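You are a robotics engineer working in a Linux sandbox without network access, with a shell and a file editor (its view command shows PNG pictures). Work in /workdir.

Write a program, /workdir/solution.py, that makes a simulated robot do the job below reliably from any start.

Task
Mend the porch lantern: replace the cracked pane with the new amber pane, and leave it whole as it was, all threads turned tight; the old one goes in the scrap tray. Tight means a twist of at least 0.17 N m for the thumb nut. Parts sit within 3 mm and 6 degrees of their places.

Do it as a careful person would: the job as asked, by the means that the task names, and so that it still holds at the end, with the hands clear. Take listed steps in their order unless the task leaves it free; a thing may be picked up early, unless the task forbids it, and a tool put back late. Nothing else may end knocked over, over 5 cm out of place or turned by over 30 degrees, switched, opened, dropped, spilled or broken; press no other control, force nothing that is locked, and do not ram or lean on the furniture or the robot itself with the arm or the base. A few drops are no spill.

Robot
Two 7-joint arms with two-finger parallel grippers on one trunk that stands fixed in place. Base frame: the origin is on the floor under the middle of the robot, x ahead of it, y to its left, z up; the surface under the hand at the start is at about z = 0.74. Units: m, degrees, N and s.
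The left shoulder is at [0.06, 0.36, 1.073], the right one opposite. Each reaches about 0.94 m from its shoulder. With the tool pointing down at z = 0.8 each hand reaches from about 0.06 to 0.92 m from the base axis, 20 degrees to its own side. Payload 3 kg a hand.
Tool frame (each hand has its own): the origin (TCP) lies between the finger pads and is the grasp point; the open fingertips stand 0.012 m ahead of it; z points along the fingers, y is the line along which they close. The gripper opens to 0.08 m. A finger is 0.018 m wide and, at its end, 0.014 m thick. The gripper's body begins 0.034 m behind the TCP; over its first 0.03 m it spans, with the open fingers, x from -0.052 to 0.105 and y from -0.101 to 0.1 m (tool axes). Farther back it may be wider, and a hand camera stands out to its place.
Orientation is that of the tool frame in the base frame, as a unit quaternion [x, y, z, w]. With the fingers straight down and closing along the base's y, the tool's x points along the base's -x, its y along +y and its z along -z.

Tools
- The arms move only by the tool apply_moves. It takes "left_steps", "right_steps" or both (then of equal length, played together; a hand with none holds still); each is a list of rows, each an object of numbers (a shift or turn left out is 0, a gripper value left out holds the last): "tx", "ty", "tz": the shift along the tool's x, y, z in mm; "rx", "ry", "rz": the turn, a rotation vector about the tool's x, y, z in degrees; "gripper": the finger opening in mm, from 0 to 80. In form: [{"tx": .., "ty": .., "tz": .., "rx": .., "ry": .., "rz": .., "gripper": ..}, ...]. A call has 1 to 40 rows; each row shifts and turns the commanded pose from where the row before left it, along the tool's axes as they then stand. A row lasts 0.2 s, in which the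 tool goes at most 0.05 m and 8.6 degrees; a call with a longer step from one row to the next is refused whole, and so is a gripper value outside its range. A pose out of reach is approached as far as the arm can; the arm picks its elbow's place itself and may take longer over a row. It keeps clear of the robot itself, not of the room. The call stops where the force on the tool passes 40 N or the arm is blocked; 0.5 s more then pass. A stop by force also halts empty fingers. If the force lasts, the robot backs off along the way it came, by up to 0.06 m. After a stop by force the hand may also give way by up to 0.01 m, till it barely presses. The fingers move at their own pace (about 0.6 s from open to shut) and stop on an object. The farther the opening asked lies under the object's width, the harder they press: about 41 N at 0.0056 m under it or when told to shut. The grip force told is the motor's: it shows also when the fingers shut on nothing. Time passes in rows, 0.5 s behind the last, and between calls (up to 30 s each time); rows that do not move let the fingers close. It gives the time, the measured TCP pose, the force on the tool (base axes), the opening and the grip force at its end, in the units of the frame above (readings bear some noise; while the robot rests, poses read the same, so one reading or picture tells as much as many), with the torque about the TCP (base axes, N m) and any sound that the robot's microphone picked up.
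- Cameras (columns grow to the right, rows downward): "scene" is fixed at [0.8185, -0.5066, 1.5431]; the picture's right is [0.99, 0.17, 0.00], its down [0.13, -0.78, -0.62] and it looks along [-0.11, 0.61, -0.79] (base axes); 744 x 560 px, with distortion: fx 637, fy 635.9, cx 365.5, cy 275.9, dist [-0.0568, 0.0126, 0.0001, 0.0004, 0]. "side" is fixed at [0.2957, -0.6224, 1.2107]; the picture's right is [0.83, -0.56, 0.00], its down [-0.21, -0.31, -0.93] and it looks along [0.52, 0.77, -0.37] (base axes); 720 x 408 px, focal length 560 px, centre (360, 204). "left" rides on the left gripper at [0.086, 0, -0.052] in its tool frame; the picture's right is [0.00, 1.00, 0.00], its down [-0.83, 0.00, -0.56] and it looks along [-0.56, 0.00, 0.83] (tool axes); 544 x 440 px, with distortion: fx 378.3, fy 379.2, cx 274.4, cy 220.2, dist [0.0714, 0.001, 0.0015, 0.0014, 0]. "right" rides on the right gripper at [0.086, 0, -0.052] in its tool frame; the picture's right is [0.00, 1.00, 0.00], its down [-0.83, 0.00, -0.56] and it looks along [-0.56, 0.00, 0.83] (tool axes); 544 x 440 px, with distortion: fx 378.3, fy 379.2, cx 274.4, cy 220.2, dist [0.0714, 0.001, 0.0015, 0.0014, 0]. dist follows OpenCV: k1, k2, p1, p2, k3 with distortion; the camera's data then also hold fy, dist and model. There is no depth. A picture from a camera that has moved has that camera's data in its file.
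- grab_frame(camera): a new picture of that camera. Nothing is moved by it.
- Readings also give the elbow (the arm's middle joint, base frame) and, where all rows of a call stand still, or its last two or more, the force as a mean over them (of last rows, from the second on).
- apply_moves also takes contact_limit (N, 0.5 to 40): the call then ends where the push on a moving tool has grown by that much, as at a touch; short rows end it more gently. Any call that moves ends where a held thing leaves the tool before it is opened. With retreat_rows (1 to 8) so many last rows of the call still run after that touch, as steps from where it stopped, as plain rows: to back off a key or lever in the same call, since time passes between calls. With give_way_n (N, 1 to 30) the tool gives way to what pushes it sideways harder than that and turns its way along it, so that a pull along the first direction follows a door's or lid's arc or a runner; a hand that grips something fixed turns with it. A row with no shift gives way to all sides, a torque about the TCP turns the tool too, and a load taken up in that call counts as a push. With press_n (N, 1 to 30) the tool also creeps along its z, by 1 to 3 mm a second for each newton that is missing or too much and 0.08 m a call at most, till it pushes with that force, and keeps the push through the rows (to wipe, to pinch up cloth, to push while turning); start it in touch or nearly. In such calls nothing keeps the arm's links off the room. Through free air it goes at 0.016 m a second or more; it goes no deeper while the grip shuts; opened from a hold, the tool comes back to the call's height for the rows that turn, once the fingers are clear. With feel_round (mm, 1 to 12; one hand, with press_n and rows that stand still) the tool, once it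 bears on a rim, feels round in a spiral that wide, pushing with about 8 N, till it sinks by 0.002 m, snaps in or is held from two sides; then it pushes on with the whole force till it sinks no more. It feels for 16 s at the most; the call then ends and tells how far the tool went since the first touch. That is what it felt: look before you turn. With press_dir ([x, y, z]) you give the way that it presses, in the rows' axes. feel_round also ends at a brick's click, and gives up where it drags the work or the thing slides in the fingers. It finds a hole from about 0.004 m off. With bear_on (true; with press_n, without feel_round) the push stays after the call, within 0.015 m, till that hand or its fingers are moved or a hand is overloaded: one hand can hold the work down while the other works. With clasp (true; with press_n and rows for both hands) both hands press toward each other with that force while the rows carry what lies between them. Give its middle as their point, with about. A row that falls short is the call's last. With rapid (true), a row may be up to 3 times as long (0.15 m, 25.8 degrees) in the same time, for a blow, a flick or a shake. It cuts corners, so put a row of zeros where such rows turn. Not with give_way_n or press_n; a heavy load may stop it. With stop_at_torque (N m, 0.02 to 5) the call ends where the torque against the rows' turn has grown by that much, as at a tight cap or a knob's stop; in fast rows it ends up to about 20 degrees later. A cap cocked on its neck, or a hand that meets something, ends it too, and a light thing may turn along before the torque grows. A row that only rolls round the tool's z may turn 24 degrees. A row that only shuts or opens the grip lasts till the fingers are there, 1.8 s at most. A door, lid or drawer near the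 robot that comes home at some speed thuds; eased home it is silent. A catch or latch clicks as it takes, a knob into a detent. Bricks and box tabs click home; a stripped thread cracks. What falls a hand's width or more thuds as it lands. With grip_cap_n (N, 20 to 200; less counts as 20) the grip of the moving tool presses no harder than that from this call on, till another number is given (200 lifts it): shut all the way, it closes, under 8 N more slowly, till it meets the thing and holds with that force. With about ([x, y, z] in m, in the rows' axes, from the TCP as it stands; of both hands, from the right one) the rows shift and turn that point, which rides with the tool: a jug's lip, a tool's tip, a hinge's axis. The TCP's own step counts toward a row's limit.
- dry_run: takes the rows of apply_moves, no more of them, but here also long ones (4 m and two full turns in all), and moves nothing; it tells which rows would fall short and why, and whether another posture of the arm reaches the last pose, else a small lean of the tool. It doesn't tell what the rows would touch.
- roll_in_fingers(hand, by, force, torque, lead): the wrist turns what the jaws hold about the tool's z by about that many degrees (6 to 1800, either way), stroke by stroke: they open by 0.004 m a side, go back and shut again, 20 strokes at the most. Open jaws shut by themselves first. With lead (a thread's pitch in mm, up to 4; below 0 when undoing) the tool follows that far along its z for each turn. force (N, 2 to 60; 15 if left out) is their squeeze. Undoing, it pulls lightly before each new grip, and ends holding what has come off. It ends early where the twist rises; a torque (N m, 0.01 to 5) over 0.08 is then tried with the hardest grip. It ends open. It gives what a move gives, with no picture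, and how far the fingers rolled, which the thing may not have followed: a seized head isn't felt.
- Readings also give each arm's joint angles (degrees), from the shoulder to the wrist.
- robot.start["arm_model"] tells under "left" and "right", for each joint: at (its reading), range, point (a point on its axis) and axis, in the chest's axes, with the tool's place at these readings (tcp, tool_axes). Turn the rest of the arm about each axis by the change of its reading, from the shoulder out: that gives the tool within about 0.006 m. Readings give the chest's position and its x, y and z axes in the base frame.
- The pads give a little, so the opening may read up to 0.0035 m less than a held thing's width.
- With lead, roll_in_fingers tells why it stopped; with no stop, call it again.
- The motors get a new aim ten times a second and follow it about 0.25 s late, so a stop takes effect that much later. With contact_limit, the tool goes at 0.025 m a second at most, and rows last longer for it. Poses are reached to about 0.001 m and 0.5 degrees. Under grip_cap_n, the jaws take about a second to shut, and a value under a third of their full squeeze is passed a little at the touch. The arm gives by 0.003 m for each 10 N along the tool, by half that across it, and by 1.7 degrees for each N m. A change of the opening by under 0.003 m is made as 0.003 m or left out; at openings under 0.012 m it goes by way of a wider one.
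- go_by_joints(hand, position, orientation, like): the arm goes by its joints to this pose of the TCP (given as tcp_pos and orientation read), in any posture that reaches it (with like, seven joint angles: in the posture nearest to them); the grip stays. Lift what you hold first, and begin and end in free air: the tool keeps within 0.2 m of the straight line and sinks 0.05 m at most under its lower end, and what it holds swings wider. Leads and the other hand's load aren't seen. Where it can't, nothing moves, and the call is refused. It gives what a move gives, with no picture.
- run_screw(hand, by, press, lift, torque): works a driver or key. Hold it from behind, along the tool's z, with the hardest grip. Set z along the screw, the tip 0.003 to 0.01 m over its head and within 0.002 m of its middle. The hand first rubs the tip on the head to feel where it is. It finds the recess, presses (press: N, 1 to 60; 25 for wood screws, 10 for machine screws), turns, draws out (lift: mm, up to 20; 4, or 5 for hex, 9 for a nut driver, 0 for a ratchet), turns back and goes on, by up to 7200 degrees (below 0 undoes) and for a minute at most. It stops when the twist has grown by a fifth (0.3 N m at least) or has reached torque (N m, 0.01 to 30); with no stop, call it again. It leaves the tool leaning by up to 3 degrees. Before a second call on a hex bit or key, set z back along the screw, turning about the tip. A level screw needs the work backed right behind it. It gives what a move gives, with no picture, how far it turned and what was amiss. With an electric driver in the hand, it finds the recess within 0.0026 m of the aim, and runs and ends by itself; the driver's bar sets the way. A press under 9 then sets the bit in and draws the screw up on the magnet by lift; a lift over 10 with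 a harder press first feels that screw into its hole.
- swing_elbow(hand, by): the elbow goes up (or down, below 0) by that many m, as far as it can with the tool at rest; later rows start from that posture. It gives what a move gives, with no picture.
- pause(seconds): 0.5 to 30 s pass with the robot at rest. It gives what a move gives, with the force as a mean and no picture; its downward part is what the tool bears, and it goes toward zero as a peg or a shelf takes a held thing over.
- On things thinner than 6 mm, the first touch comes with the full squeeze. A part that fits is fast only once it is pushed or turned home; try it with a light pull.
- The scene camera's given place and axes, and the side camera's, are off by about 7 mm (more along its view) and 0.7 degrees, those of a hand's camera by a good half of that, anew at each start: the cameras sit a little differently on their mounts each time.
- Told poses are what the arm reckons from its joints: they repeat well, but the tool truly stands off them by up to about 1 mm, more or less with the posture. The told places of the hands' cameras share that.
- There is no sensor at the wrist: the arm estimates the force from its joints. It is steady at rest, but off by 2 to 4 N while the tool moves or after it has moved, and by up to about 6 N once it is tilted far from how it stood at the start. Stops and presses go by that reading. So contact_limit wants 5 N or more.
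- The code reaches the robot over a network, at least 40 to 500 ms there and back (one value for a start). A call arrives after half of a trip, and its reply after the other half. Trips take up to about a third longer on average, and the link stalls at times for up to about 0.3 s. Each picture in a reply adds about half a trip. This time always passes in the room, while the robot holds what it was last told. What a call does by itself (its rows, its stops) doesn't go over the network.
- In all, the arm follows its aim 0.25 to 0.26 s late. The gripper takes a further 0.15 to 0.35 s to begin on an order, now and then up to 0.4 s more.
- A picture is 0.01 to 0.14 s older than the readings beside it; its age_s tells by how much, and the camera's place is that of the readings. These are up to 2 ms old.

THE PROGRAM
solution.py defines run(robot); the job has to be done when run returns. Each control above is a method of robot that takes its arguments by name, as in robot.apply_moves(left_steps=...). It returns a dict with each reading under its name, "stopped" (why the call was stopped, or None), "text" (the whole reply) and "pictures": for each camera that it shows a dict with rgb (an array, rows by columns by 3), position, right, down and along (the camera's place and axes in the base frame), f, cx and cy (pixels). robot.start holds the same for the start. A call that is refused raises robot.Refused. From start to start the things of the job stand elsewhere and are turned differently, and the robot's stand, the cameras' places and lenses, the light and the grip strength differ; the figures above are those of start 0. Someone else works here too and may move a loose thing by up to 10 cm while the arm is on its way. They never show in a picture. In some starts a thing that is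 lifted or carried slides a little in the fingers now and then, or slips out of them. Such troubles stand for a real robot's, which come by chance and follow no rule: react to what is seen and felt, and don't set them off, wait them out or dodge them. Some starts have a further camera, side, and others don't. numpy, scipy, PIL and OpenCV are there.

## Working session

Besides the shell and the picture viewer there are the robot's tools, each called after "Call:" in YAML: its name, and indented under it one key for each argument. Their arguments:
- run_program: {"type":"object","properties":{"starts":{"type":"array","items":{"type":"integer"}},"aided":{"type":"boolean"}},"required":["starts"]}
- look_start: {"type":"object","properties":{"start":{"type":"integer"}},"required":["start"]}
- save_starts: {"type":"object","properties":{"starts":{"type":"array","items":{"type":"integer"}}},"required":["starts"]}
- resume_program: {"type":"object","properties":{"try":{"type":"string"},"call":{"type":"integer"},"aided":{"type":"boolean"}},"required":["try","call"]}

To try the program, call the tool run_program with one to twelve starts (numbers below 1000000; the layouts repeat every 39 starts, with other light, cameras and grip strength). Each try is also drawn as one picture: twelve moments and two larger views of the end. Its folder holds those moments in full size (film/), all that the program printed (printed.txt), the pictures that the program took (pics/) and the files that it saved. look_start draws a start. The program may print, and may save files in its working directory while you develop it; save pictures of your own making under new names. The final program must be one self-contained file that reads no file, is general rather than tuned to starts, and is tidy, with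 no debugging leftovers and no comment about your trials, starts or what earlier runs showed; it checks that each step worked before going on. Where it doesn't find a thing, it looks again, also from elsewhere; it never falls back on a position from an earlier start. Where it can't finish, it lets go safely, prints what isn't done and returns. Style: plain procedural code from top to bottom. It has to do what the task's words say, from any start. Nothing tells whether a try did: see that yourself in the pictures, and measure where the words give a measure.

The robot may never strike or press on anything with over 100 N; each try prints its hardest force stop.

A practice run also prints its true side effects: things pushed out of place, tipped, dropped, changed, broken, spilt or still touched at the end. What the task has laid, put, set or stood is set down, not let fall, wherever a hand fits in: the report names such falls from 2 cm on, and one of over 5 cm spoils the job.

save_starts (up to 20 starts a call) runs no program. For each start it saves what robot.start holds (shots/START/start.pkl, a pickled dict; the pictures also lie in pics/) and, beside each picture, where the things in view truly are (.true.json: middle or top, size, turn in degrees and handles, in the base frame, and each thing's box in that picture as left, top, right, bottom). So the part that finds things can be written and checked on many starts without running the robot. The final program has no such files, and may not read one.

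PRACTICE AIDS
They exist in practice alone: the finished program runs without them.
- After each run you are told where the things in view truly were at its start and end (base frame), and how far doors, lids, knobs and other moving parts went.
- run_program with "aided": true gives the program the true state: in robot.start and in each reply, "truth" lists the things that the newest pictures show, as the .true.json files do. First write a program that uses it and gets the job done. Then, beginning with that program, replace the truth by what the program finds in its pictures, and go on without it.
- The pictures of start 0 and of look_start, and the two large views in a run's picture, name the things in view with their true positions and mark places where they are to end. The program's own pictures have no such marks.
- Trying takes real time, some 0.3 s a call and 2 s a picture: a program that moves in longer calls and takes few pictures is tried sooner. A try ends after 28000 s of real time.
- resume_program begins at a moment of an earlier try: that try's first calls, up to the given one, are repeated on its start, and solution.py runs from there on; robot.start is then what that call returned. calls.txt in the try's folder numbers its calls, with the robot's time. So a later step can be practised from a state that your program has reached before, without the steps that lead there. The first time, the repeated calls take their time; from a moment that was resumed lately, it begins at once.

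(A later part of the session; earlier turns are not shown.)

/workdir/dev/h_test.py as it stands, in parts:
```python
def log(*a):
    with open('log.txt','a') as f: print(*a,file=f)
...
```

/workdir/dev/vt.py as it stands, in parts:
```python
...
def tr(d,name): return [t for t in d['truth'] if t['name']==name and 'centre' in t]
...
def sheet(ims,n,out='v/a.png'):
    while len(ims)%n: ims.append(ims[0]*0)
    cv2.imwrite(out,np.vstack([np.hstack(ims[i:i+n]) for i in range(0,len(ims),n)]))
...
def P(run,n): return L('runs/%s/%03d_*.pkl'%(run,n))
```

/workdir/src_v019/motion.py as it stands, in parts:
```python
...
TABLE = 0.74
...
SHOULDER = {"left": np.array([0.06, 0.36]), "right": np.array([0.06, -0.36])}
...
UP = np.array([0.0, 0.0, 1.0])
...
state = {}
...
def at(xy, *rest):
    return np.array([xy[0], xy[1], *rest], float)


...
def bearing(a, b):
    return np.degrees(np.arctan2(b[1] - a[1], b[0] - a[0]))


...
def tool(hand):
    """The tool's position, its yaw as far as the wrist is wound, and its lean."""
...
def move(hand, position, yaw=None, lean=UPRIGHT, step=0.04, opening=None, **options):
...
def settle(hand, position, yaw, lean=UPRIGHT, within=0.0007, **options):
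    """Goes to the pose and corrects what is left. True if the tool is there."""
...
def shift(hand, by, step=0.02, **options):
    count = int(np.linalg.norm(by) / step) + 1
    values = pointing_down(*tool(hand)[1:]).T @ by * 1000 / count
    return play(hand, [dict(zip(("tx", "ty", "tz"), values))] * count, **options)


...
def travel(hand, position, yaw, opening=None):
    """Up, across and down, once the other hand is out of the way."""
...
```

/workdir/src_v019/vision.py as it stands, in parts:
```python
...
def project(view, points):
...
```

Call:
run_program:
  starts: [21,24,17,2]
  aided: true

```text
start 21: the program ran to its end; ended at 1026 s after 468 calls; force stops 0; side effects: lantern frame was pushed out of place; picture: runs/029_start21/film.png
truly, at the start (base frame, m): amber pane middle [0.781, 0.274, 0.807], turned 23.0 degrees; amber pane middle [0.728, 0.049, 0.817], turned 0.0 degrees; amber pane middle [0.728, 0.141, 0.817], turned -180.0 degrees; lantern roof middle [0.728, 0.095, 0.905], turned -90.0 degrees; thumb nut middle [0.682, 0.141, 0.889], turned -90.0 degrees; thumb nut middle [0.774, 0.049, 0.889], turned -90.0 degrees; cracked pane middle [0.682, 0.095, 0.817], turned -90.0 degrees; scrap tray top [0.758, -0.14, 0.744], turned -90.0 degrees; pine blank middle [0.748, 0.383, 0.749], turned 0.0 degrees; stop peg middle [0.708, 0.518, 0.767], turned -90.0 degrees; aluminum fence middle [0.748, 0.467, 0.766], turned 0.0 degrees; star knob middle [0.62, 0.595, 0.752], turned 90.0 degrees; pane stand middle [0.779, 0.277, 0.755], turned 23.0 degrees; peg holder middle [0.748, 0.49, 0.75], turned -90.0 degrees
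truly, at the end (base frame, m): amber pane middle [0.533, 0.072, 0.817], turned -88.0 degrees; amber pane middle [0.485, 0.116, 0.817], turned -177.0 degrees; amber pane middle [0.441, 0.068, 0.817], turned -87.0 degrees; lantern roof middle [0.487, 0.07, 0.905], turned 93.0 degrees; thumb nut middle [0.482, 0.315, 0.747], turned 159.0 degrees; thumb nut middle [0.44, 0.114, 0.889], turned -19.0 degrees; cracked pane middle [0.775, -0.142, 0.745], turned 90.0 degrees; scrap tray top [0.758, -0.14, 0.744], turned -90.0 degrees; star knob middle [0.62, 0.595, 0.752], turned 90.0 degrees
Stopped, as the fingers have lost the nut on its stud. Not done: put nuts on, put lantern back
clock 1026.2 pics 90 cpu 77

start 24: the program ran to its end; ended at 1303 s after 733 calls; force stops 0; side effects: none; picture: runs/029_start24/film.png
truly, at the start (base frame, m): amber pane middle [0.793, 0.115, 0.807], turned 23.0 degrees; amber pane middle [0.678, -0.101, 0.817], turned 0.0 degrees; amber pane middle [0.678, -0.009, 0.817], turned -180.0 degrees; lantern roof middle [0.678, -0.055, 0.905], turned -90.0 degrees; thumb nut middle [0.632, -0.009, 0.889], turned -90.0 degrees; thumb nut middle [0.724, -0.101, 0.889], turned -90.0 degrees; cracked pane middle [0.632, -0.055, 0.817], turned -90.0 degrees; scrap tray top [0.708, -0.29, 0.744], turned -90.0 degrees; pine blank middle [0.698, 0.233, 0.749], turned 0.0 degrees; aluminum fence middle [0.698, 0.317, 0.766], turned 0.0 degrees; stop peg middle [0.658, 0.368, 0.767], turned -90.0 degrees; peg holder middle [0.698, 0.34, 0.75], turned -90.0 degrees; pane stand middle [0.792, 0.118, 0.755], turned 23.0 degrees; stop peg middle [0.738, 0.368, 0.767], turned -90.0 degrees; lantern frame middle [0.678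, -0.055, 0.815], turned -90.0 degrees; star knob middle [0.57, 0.445, 0.752], turned 90.0 degrees
truly, at the end (base frame, m): amber pane middle [0.631, -0.053, 0.817], turned 90.0 degrees; amber pane middle [0.677, -0.1, 0.817], turned 0.0 degrees; lantern roof middle [0.678, -0.054, 0.905], turned -90.0 degrees; thumb nut middle [0.632, -0.007, 0.889], turned 76.0 degrees; thumb nut middle [0.723, -0.1, 0.889], turned 38.0 degrees; cracked pane middle [0.725, -0.291, 0.745], turned 90.0 degrees; scrap tray top [0.708, -0.29, 0.744], turned -90.0 degrees; star knob middle [0.57, 0.445, 0.752], turned 90.0 degrees
The lantern is mended.
clock 1302.9 pics 114 cpu 94

start 17: the program ran to its end; ended at 604 s after 298 calls; force stops 0; side effects: lantern frame was pushed out of place; picture: runs/029_start17/film.png
truly, at the start (base frame, m): amber pane middle [0.793, 0.333, 0.807], turned -4.0 degrees; amber pane middle [0.678, 0.099, 0.817], turned 0.0 degrees; amber pane middle [0.724, 0.145, 0.817], turned 90.0 degrees; amber pane middle [0.678, 0.191, 0.817], turned -180.0 degrees; lantern roof middle [0.678, 0.145, 0.905], turned -90.0 degrees; thumb nut middle [0.632, 0.191, 0.889], turned -90.0 degrees; thumb nut middle [0.724, 0.099, 0.889], turned -90.0 degrees; cracked pane middle [0.632, 0.145, 0.817], turned -90.0 degrees; scrap tray top [0.708, -0.09, 0.744], turned -90.0 degrees; pine blank middle [0.698, 0.433, 0.749], turned 0.0 degrees; aluminum fence middle [0.698, 0.517, 0.766], turned 0.0 degrees; stop peg middle [0.658, 0.568, 0.767], turned -90.0 degrees; peg holder middle [0.698, 0.54, 0.75], turned -90.0 degrees; lantern frame middle [0.678, 0.145, 0.815], turned -90.0 degrees; pane stand middle [0.793, 0.336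, 0.755], turned -4.0 degrees; stop peg middle [0.738, 0.568, 0.767], turned -90.0 degrees
truly, at the end (base frame, m): amber pane middle [0.793, 0.333, 0.807], turned -4.0 degrees; amber pane middle [0.448, 0.148, 0.817], turned -175.0 degrees; amber pane middle [0.405, 0.098, 0.817], turned -85.0 degrees; amber pane middle [0.455, 0.055, 0.817], turned 5.0 degrees; lantern roof middle [0.363, -0.086, 0.767], turned 94.0 degrees; thumb nut middle [0.435, 0.34, 0.747], turned 180.0 degrees; thumb nut middle [0.376, 0.296, 0.747], turned 170.0 degrees; cracked pane middle [0.67, 0.231, 0.741], turned 176.0 degrees; scrap tray top [0.708, -0.09, 0.744], turned -90.0 degrees; star knob middle [0.57, 0.645, 0.752], turned 90.0 degrees; stop peg middle [0.658, 0.568, 0.767], turned -90.0 degrees; aluminum fence middle [0.698, 0.517, 0.766], turned 0.0 degrees
Stopped, as the cracked pane is not where it was. Not done: scrap old pane, fit new pane, put roof on, put nuts on, put lantern back
clock 604.1 pics 57 cpu 57

start 2: the program ran to its end; ended at 1275 s after 733 calls; force stops 0; side effects: none; picture: runs/029_start2/film.png
truly, at the start (base frame, m): amber pane middle [0.672, 0.105, 0.807], turned 5.0 degrees; amber pane middle [0.778, -0.101, 0.817], turned 0.0 degrees; amber pane middle [0.778, -0.009, 0.817], turned -180.0 degrees; lantern roof middle [0.778, -0.055, 0.905], turned -90.0 degrees; thumb nut middle [0.732, -0.009, 0.889], turned -90.0 degrees; thumb nut middle [0.824, -0.101, 0.889], turned -90.0 degrees; cracked pane middle [0.732, -0.055, 0.817], turned -90.0 degrees; scrap tray top [0.808, -0.29, 0.744], turned -90.0 degrees; pane stand middle [0.672, 0.108, 0.755], turned 5.0 degrees; scrap tray middle [0.808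, -0.29, 0.752], turned -90.0 degrees
truly, at the end (base frame, m): amber pane middle [0.723, -0.061, 0.817], turned 90.0 degrees; amber pane middle [0.769, -0.107, 0.817], turned 0.0 degrees; lantern roof middle [0.769, -0.061, 0.905], turned -90.0 degrees; thumb nut middle [0.723, -0.015, 0.889], turned 57.0 degrees; thumb nut middle [0.814, -0.107, 0.889], turned 25.0 degrees; cracked pane middle [0.825, -0.291, 0.745], turned 90.0 degrees; scrap tray top [0.808, -0.29, 0.744], turned -90.0 degrees
The lantern is mended.
clock 1275.2 pics 115 cpu 97
```

```bash
cd /workdir && sed -n '/> scrap_old_pane/,$p' runs/029_start17/log.txt | cut -c1-150; echo; tail -32 runs/029_start21/log.txt | cut -c1-150; grep -h -A8 "> put_lantern_back" runs/029_start2/log.txt | cut -c1-150;  tail -14 runs/029_start2/log.txt | cut -c1-150
```

```text
> scrap_old_pane t543
 see_tray #51 [0.7093 -0.0896 0.7400 -0.4656] q0.53 T:tray d[1.3, 0.4] z0.752 y-90 t0
 see_frame #52 [0.4509 0.1017 0.8783 -175.4] q0.89 T:frame d[0.9, -0.3] z0.815 y95 t0
 see_cracks #53 0.1161
 straighten r 3.0s [  17   36   33   84  -20   66 -132] [  40   30    2   81   -1   70 -142] [ 0. -0. 43.] 
 see_frame #54 [0.4516 0.1012 0.8781 -175.4] q0.78 T:frame d[1.6, -0.8] z0.815 y95 t0
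 grasp ok t572 [0.4978 0.1045 0.8587] w0.0027
 ! t579 r [0.6311 -0.0179 1.0405] y91 w0.0 the held thing left the tool; the commanded pose is 
 lies_in_tray #55 False
 see_frame #56 [0.4514 0.1018 0.8782 -175.4] q0.72 T:frame d[0.4, -0.2] z0.815 y95 t0
 see_cracks #57 None
> withdraw t594
 straighten l 3.4s [ 34 -36 -57 128 -31  76  -9] [-27 -17  -7 130  -2  67 -32] [ 0.  0. -0.] 

 > clear_roof t889
  straighten l 6.7s [ 56  14 -54 140  21  33 -70] [  1  -9   0 134   0  55 -55] [  0.  -0. 157.] 
  see_roof #77 [0.4884 0.0723 0.8781 182.4] q0.95 T:roof d[-0.6, -0.7] z0.905 y92 t0
  see_nuts_on #78 ()
  see_nuts_on #79 ()
 see_roof #80 [0.4884 0.0722 0.8782 182.4] q0.94 T:roof d[-0.6, -0.8] z0.905 y92 t0
 > start_nut t914 1
  > fetch_nut t914
   see_nuts_on #81 ([0.5845 0.3300 0.7490],[0.4812 0.3143 0.7490])
   > centre_nut t918 [0.5845 0.3300 0.7490]
    see_nuts_on #82 ([0.5896 0.3314 0.7490])
    grasp ok t939 [0.5894 0.3307 0.7546] w0.0228
   centre_nut #82 True
  see_stud #83 [0.4404 0.1148 0.8910]
  ! t955 l [0.4401 0.1149 0.9052] y66 w0.0225 the force on the tool changed by as much as was aske
  ! t958 l [0.4406 0.1157 0.8965] y66 w0.0216 it sank and bears again, or is held from two sides; 
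  spin -90 of -90 Tz -0.030 > -0.160 Fz 4.6
  > lantern_turn t963
   see_roof #84 [0.4880 0.0692 0.8781 181.7] q0.94 T:roof d[0.0, -0.8] z0.905 y92 t0
  lantern_turn #84 -0.6826
  see_nut #85 None q0.27
 start_nut #85 False
 > clear_roof t974
  see_roof #86 [0.4880 0.0692 0.8779 181.7] q0.93 T:roof d[0.0, -0.8] z0.905 y92 t0
  see_nuts_on #87 ([0.4395 0.1141 0.8910])
  see_nuts_on #88 ([0.4436 0.1137 0.8910])
  free_place #89 [0.5349 0.3669]
  see_nuts_on #90 ([0.4386 0.1160 0.8910])
  grasp ok t1005 [0.4382 0.1159 0.9021] w0.0225
  > lift_nut_off t1005 [0.4407 0.1138 0.9035]
> withdraw t1012
 ! t1014 l [0.4399 0.1139 0.9037] y-221 w0.012 the force on the tool changed by as much as was aske
> put_lantern_back t1208
 free_place #110 [0.7691 -0.0603]
 > move_lantern t1219 [0.7691 -0.0603 0.8780 -0.1607]
  see_roof #111 [0.5637 -0.0385 0.8780 161.7] q0.89 T:roof d[0.7, 0.5] z0.905 y72 t0
  see_roof #112 [0.5640 -0.0385 0.8784 161.6] q0.86 T:roof d[1.0, 0.5] z0.905 y72 t0
  grasp ok t1233 [0.5637 -0.0386 0.9157] w0.0327
  see_roof #113 [0.5653 -0.0386 0.8782 -0.3658] q0.88 T:roof d[0.3, 0.4] z0.905 y-90 t0
  see_roof #114 [0.5655 -0.0390 0.8781 -0.3487] q0.87 T:roof d[0.5, 0.0] z0.905 y-90 t0
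  grasp ok t1254 [0.5651 -0.0386 0.9164] w0.0327
  see_nut #108 [0.5934 -0.0981 0.8958 -4.6] q1.00 T:nut d[0.4, -0.1] z0.889 y-141 t0
 tighten #108 True
> put_lantern_back t1208
 free_place #110 [0.7691 -0.0603]
 > move_lantern t1219 [0.7691 -0.0603 0.8780 -0.1607]
  see_roof #111 [0.5637 -0.0385 0.8780 161.7] q0.89 T:roof d[0.7, 0.5] z0.905 y72 t0
  see_roof #112 [0.5640 -0.0385 0.8784 161.6] q0.86 T:roof d[1.0, 0.5] z0.905 y72 t0
  grasp ok t1233 [0.5637 -0.0386 0.9157] w0.0327
  see_roof #113 [0.5653 -0.0386 0.8782 -0.3658] q0.88 T:roof d[0.3, 0.4] z0.905 y-90 t0
  see_roof #114 [0.5655 -0.0390 0.8781 -0.3487] q0.87 T:roof d[0.5, 0.0] z0.905 y-90 t0
  grasp ok t1254 [0.5651 -0.0386 0.9164] w0.0327
  see_roof #115 [0.7695 -0.0604 0.8779 -0.2760] q0.89 T:roof d[0.5, 0.6] z0.905 y-90 t0
> withdraw t1266
 straighten l 3.3s [  4 -21 -34 130 -13  68 -24] [-34 -17   0 131   0  67 -34] [-0. -0. -0.] 
```

```bash
cd /workdir && cat > /tmp/t.py <<'EOF'
exec(open('dev/vt.py').read())
ims=[]
for n in (82,83,84,85,87,90):
    v,d,h=P('029_start21',n)
    T=tr(d,'thumb nut'); print(n,[(t['centre'],t['yaw'],t['tilt'],t['foot_top_z']) for t in T], d['left_gripper_width'])
    im=d['pictures'][h]['rgb'][:,:,::-1]
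    c=project(v,np.array([0.44,0.114,0.89]) if n>83 else np.array(d['left_tcp_pos'])).astype(int); x=np.clip(c[0]-80,0,544-160); y=np.clip(c[1]-70,0,440-140)
    ims.append(cv2.resize(im[y:y+140,x:x+160],None,fx=2.6,fy=2.6,interpolation=cv2.INTER_CUBIC))
sheet(ims,3)
EOF
python3 /tmp/t.py; sed -n '/> put_nuts_on/,/> clear_roof/p' runs/029_start21/log.txt | cut -c1-150
```

```text
82 [([0.482, 0.315, 0.747], 159.0, 0, [0.74, 0.754]), ([0.587, 0.33, 0.747], -28.0, 180, [0.74, 0.754])] 0.0441
83 [([0.482, 0.315, 0.747], 159.0, 0, [0.74, 0.754]), ([0.44, 0.116, 0.953], 102.0, 179, [0.946, 0.96])] 0.0225
84 [([0.482, 0.315, 0.747], 159.0, 0, [0.74, 0.754]), ([0.441, 0.115, 0.889], -2.0, 180, [0.882, 0.896])] 0.0315
85 [([0.482, 0.315, 0.747], 159.0, 0, [0.74, 0.754]), ([0.441, 0.115, 0.889], -2.0, 180, [0.882, 0.896])] 0.0315
87 [([0.482, 0.315, 0.747], 159.0, 0, [0.74, 0.754]), ([0.441, 0.115, 0.889], -2.0, 180, [0.882, 0.896])] 0.0315
90 [([0.482, 0.315, 0.747], 159.0, 0, [0.74, 0.754]), ([0.441, 0.115, 0.889], -2.0, 180, [0.882, 0.896])] 0.0405
> put_nuts_on t842
 straighten r 4.0s [ 29  26  28 103 -15  55 -27] [ 52  18   2  99  -1  63 -36] [ 0.  0. 80.] 
 see_roof #73 [0.4884 0.0723 0.8779 182.4] q0.94 T:roof d[-0.6, -0.7] z0.905 y92 t0
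 > start_nut t855 1
  > fetch_nut t855
   straighten l 6.2s [-13  -1  47 131   1  49  33] [ 30  -4   4 128   0  56  34] [ 0. -2. 45.] 
   see_nuts_on #74 ([0.5432 0.3537 0.7490],[0.4810 0.3143 0.7490])
   > centre_nut t863 [0.5432 0.3537 0.7490]
    see_nuts_on #75 ([0.5429 0.3537 0.7490])
    grasp ok t883 [0.5429 0.3532 0.7557] w0.0225
   centre_nut #75 True
  ! t889 l [0.5427 0.3527 0.8827] y-56 w0.0 the held thing left the tool; the commanded pose is 
  see_stud #76 None
 start_nut #76 False
 > clear_roof t889
```

View /workdir/v/a.png

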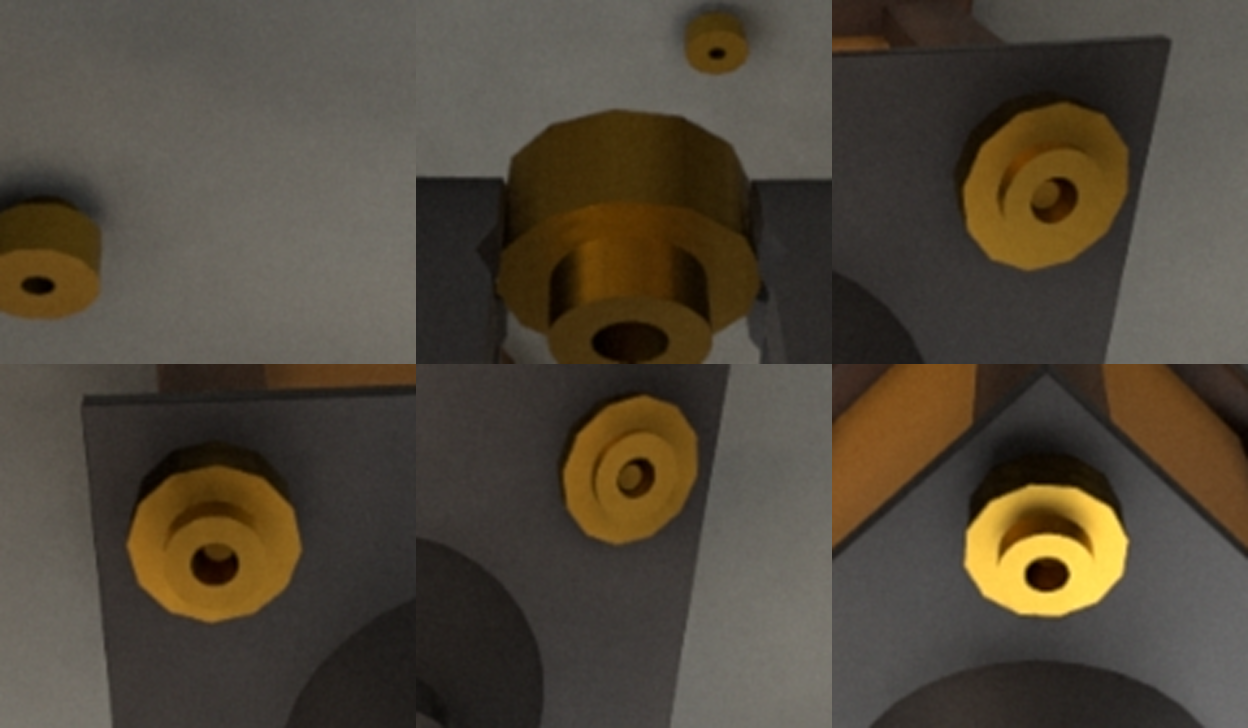

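```bash
cd /workdir && grep -n "grab_frame" runs/029_start21/calls.txt | sed -n 80,82p; cat > dev/t_nut.py <<'EOF'


def run(robot):
    state.clear()
    r = robot.pause(seconds=0.5)
    state.update(robot=robot, now=r, mounts={}, shut={"left": False, "right": False}, working="left")
    P = np.array([0.47, 0.44]); yaw = bearing(SHOULDER["left"], P) + 90
    travel("left", at(P, 0.82), yaw, 40)
    for a in [40, 45, 50, 55, 60, 0, -35, -40, -45, -50]:
        lean = np.array([0, a, 0.0])
        ok = settle("left", at(P, TABLE + 0.06), yaw, lean)
        move("left", at(P, TABLE + 0.008), yaw, lean, contact_limit=6)
        shift("left", -0.002 * UP)
        log(a, ok, round(tool("left")[0][2] * 1000 - 740, 1), 'tip', round(12.2 * np.cos(np.radians(a)) + 9 * abs(np.sin(np.radians(a))), 1), state['now']['left_wrist_force'], np.round(tool("left")[2], 1), state['now']['left_joint angles'])
        move("left", at(P, TABLE + 0.06), yaw, lean)
EOF
cat src/motion.py dev/h_test.py dev/t_nut.py > solution.py
```

```text
414:414 914.4 s grab_frame
416:416 918.0 s grab_frame
419:419 930.5 s grab_frame
```

```bash
cd /workdir && sed -i 's/P = np.array(\[0.47, 0.44\])/P = np.array([0.44, 0.50])/' dev/t_nut.py && cat src/motion.py dev/h_test.py dev/t_nut.py > solution.py
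```

```text
(no output)
```

Call:
resume_program:
  try: "029_start21"
  call: 416
  aided: true

```text
start 21: the program ran to its end; ended at 1014 s after 57 calls; force stops 0; side effects: lantern frame was pushed out of place; picture: runs/030_start21/film.png
truly, at the start (base frame, m): amber pane middle [0.781, 0.274, 0.807], turned 23.0 degrees; amber pane middle [0.728, 0.049, 0.817], turned 0.0 degrees; amber pane middle [0.728, 0.141, 0.817], turned -180.0 degrees; lantern roof middle [0.728, 0.095, 0.905], turned -90.0 degrees; thumb nut middle [0.682, 0.141, 0.889], turned -90.0 degrees; thumb nut middle [0.774, 0.049, 0.889], turned -90.0 degrees; cracked pane middle [0.682, 0.095, 0.817], turned -90.0 degrees; scrap tray top [0.758, -0.14, 0.744], turned -90.0 degrees; pine blank middle [0.748, 0.383, 0.749], turned 0.0 degrees; stop peg middle [0.708, 0.518, 0.767], turned -90.0 degrees; aluminum fence middle [0.748, 0.467, 0.766], turned 0.0 degrees; star knob middle [0.62, 0.595, 0.752], turned 90.0 degrees; pane stand middle [0.779, 0.277, 0.755], turned 23.0 degrees; peg holder middle [0.748, 0.49, 0.75], turned -90.0 degrees
truly, at the end (base frame, m): amber pane middle [0.534, 0.074, 0.817], turned -88.0 degrees; amber pane middle [0.486, 0.119, 0.817], turned -178.0 degrees; lantern roof middle [0.489, 0.073, 0.905], turned 92.0 degrees; thumb nut middle [0.482, 0.315, 0.747], turned 159.0 degrees; thumb nut middle [0.587, 0.33, 0.747], turned -28.0 degrees; cracked pane middle [0.775, -0.142, 0.745], turned 90.0 degrees; scrap tray top [0.758, -0.14, 0.744], turned -90.0 degrees; star knob middle [0.62, 0.595, 0.752], turned 90.0 degrees; stop peg middle [0.708, 0.518, 0.767], turned -90.0 degrees; aluminum fence middle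 [0.748, 0.467, 0.766], turned 0.0 degrees; peg holder middle [0.748, 0.49, 0.75], turned -90.0 degrees; pine blank middle [0.748, 0.383, 0.749], turned 0.0 degrees; stop peg middle [0.788, 0.518, 0.767], turned -90.0 degrees; pane stand middle [0.78, 0.277, 0.755], turned 23.0 degrees; lantern frame middle [0.488, 0.072, 0.815], turned 92.0 degrees
```

```bash
cd /workdir && cat runs/030_start21/log.txt
```

```text
40 True 15.1 tip 15.1 [-3.2, 1.6, 7.2] [ 0.1 40.   0. ] [-53.3, 27.6, 21.4, 141.8, 55.8, 36.0, 24.5]
45 True 14.7 tip 15.0 [-1.5, 0.8, 9.6] [ 0.1 45.2  0. ] [-54.4, 29.2, 20.1, 140.1, 56.5, 41.6, 22.0]
50 True 14.3 tip 14.7 [-2.5, -0.2, 8.1] [ 0.  50.2  0. ] [-55.3, 31.1, 18.8, 138.1, 56.4, 47.0, 20.2]
55 True 16.2 tip 14.4 [-4.0, -1.5, 6.6] [ 0.1 54.4  0. ] [-56.1, 32.4, 17.8, 136.9, 57.3, 51.3, 18.6]
60 True 21.9 tip 13.9 [-2.7, -1.7, 4.6] [ 0.  59.5  0. ] [-57.1, 33.7, 16.8, 135.2, 56.7, 57.2, 17.8]
0 True 12.6 tip 12.2 [-1.2, 2.1, 2.1] [ 0.1 -0.1 -0. ] [-16.1, 22.6, -2.3, 151.7, 8.9, 5.7, 83.3]
-35 True 15.4 tip 15.2 [-1.0, 1.0, 5.2] [  0.1 -35.1  -0. ] [53.2, 45.1, -51.4, 147.4, 8.4, 18.5, 108.2]
-40 True 23.5 tip 15.1 [-2.0, 0.1, 3.8] [  0.1 -39.4  -0. ] [62.7, 53.3, -55.4, 146.2, 22.8, 23.5, 99.5]
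-45 True 33.2 tip 15.0 [-3.8, -0.3, 2.4] [ -0.1 -44.7   0. ] [68.3, 59.0, -58.2, 144.9, 24.7, 28.8, 99.8]
-50 True 41.1 tip 14.7 [-3.9, 1.8, 3.6] [  0.1 -49.4  -0. ] [71.6, 62.5, -59.7, 144.2, 22.9, 32.3, 102.3]
```

```bash
cd /workdir && ls && wc -l src/*.py && cat build.sh && cat src/motion.py
```

```text
__pycache__
build.sh
dev
mont.py
pics
runs
shots
solution.py
src
src_v019
start0
summ.py
v
  740 src/job.py
  200 src/motion.py
  153 src/things.py
  183 src/vision.py
 1276 total
#!/bin/sh
cd /workdir; cat src/motion.py src/vision.py src/things.py src/job.py "$@" > solution.py && python -m py_compile solution.py && wc -l solution.py
"""Mends the porch lantern: thumb nuts and roof off, cracked pane into the tray, new pane in, roof and nuts on.

Lengths are in m, angles in degrees and finger openings in mm. A pose is (x, y, z, yaw) in the base frame.
"""
import cv2
import numpy as np
from scipy.optimize import least_squares
from scipy.spatial.transform import Rotation

TABLE = 0.74
SEAT, POST_TOP, ROOF_TOP, STUD_TOP, NUT_TOP = TABLE + np.array([0.018, 0.138, 0.142, 0.151, 0.156])
PANE_W, PANE_H, PANE_T = 0.083, 0.119, 0.003
SIDE = 0.046  # from the lantern's middle to its panes and studs
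KNOB = 0.038  # the grip on the knob, above the roof's underside
NUT_GRIP = TABLE + 0.1615  # the lowest grip on a nut at which the gripper's body clears the knob
THREAD = 2190  # a nut's turn from tight to free
STROKE = 288
OVER_LANTERN, OVER_WITH_PANE = TABLE + 0.22, TABLE + 0.3
ELBOW_ROOM = 0.19  # from the lantern's middle to where a hand can work on the table
SHOULDER = {"left": np.array([0.06, 0.36]), "right": np.array([0.06, -0.36])}
REST = {"left": np.array([0.44, 0.62, 1.12]), "right": np.array([0.48, -0.6, 1.12])}
UP = np.array([0.0, 0.0, 1.0])
UPRIGHT = np.zeros(3)

state = {}


# Geometry

def wrap(angle, near=0.0, period=360.0):
    return (angle - near + period / 2) % period - period / 2 + near


def heading(yaw):
    return np.array([np.cos(np.radians(yaw)), np.sin(np.radians(yaw)), 0.0])


def turn(yaw):
    return np.column_stack([heading(yaw), heading(yaw + 90), UP])


def rotation(vector):
    return Rotation.from_rotvec(vector, degrees=True).as_matrix()


def at(xy, *rest):
    return np.array([xy[0], xy[1], *rest], float)


def apart(a, b):
    return np.hypot(a[0] - b[0], a[1] - b[1])


def bearing(a, b):
    return np.degrees(np.arctan2(b[1] - a[1], b[0] - a[0]))


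def pointing_down(yaw, lean=UPRIGHT):
    """The tool's axes with the fingers down and the camera looking towards the yaw."""
    return turn(yaw) @ np.diag([-1.0, 1.0, -1.0]) @ rotation(lean)


def nearest_hand(place):
    return min(SHOULDER, key=lambda hand: apart(SHOULDER[hand], place))


def mid_yaw(hand, place):
    """The middle of the wrist's range at that place."""
    return bearing(SHOULDER[hand], place) + (-45 if hand == "left" else 45)


def handy_yaw(hand, place, yaw, period=360.0, span=150.0):
    middle = mid_yaw(hand, place)
    return np.clip(wrap(yaw, middle, period), middle - span, middle + span)


# Moving the hands. The moves return True if they were stopped.

def reading(hand, name):
    return state["now"][hand + "_" + name]


def tool(hand):
    """The tool's position, its yaw as far as the wrist is wound, and its lean."""
    position = np.array(reading(hand, "tcp_pos"), float)
    axes = Rotation.from_quat(reading(hand, "orientation")).as_matrix()
    wrist = reading(hand, "joint angles")[6] * (1 if hand == "left" else -1)
    yaw = wrap(np.degrees(np.arctan2(-axes[0, 1], axes[1, 1])), wrist + bearing(SHOULDER[hand], position))
    return position, yaw, Rotation.from_matrix(pointing_down(yaw).T @ axes).as_rotvec(degrees=True)


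def play(hand, rows, **options):
    rows = [{key: float(value) for key, value in row.items()} for row in rows]
    for first in range(0, len(rows), 40):
        state["now"] = state["robot"].apply_moves(**{hand + "_steps": rows[first:first + 40]}, **options)
        if state["now"]["stopped"]:
            return True
    return False


def move(hand, position, yaw=None, lean=UPRIGHT, step=0.04, opening=None, **options):
    start, first_yaw, first_lean = tool(hand)
    way, swing, tip = position - start, 0.0 if yaw is None else yaw - first_yaw, lean - first_lean
    count = int(max(np.linalg.norm(way) / step, np.hypot(swing, np.linalg.norm(tip)) / 7.5)) + 1
    rows, axes = [], pointing_down(first_yaw, first_lean)
    for part in np.arange(1, count + 1) / count:
        goal = pointing_down(first_yaw + part * swing, first_lean + part * tip)
        values = [*axes.T @ way * 1000 / count, *Rotation.from_matrix(axes.T @ goal).as_rotvec(degrees=True)]
        rows.append(dict(zip(("tx", "ty", "tz", "rx", "ry", "rz"), values)))
        axes = goal
    if opening is not None:
        rows[0]["gripper"] = opening
    return play(hand, rows, **options)


def settle(hand, position, yaw, lean=UPRIGHT, within=0.0007, **options):
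    """Goes to the pose and corrects what is left. True if the tool is there."""
    if move(hand, position, yaw, lean, **options):
        return False
    for _ in range(8):
        here, yaw_now, lean_now = tool(hand)
        if np.linalg.norm(here - position) < within and np.linalg.norm([yaw_now - yaw, *lean_now - lean]) < 0.45:
            return True
        if move(hand, here + 0.6 * (position - here), yaw_now + 0.6 * (yaw - yaw_now), lean_now + 0.6 * (lean - lean_now)):
            return False
    return np.linalg.norm(tool(hand)[0] - position) < 0.003


def shift(hand, by, step=0.02, **options):
    count = int(np.linalg.norm(by) / step) + 1
    values = pointing_down(*tool(hand)[1:]).T @ by * 1000 / count
    return play(hand, [dict(zip(("tx", "ty", "tz"), values))] * count, **options)


def spin(hand, degrees, rate=24.0, **options):
    """Rolls the tool about its own axis, anticlockwise from above."""
    count = int(abs(degrees) / rate - 1e-6) + 1
    return play(hand, [{"rz": -degrees / count}] * count, **options)


def feel_round(hand, width):
    play(hand, [{}] * 3, press_n=8, feel_round=width)


def grip(hand, opening):
    play(hand, [{"gripper": opening}])
    state["shut"][hand] = opening == 0
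    return reading(hand, "gripper_width")


def holding(hand):
    return state["shut"][hand] and reading(hand, "gripper_width") > 0.001


def let_go(hand, opening, rise=0.04):
    grip(hand, opening)
    shift(hand, rise * UP)


def safe_height(hand):
    return OVER_WITH_PANE if holding(hand) and reading(hand, "gripper_width") < 0.006 else OVER_LANTERN


def straighten(hand):
    """Brings the elbow back over the arm once it has wandered, so that the wrist has its full range."""
    joints = reading(hand, "joint angles")
    if abs(joints[2]) < 40 and abs(joints[1] * np.sin(np.radians(joints[2]))) < 12:
        return
    here, yaw, _ = tool(hand)
    move(hand, at(here, max(here[2], OVER_WITH_PANE)), yaw)
    sense, ahead = 1 if hand == "left" else -1, bearing(SHOULDER[hand], here)
    like = [-sense * ahead, joints[1] * np.cos(np.radians(joints[2])), 0, joints[3], 0, joints[5], sense * (yaw - ahead)]
    try:
        state["now"] = state["robot"].go_by_joints(hand=hand, position=reading(hand, "tcp_pos"),
                                                   orientation=reading(hand, "orientation"), like=[float(a) for a in like])
    except state["robot"].Refused:
        state["now"] = state["robot"].swing_elbow(hand=hand, by=0.1)


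def travel(hand, position, yaw, opening=None):
    """Up, across and down, once the other hand is out of the way."""
    if state["working"] not in (None, hand):
        rest(state["working"])
    state["working"] = hand
    if opening is not None:
        state["shut"][hand] = False
    if not holding(hand):
        straighten(hand)
    here, yaw_now, _ = tool(hand)
    safe, step = safe_height(hand), 0.03 if holding(hand) else 0.045
    if here[2] < safe - 0.005 and move(hand, at(here, safe), yaw_now, step=step):
        return True
    if move(hand, at(position, max(position[2], safe)), yaw, step=step, opening=opening):
        return True
    return position[2] < safe - 0.005 and move(hand, position, yaw, contact_limit=12)


def rest(hand):
    travel(hand, REST[hand], 0.0)
    state["working"] = None
```

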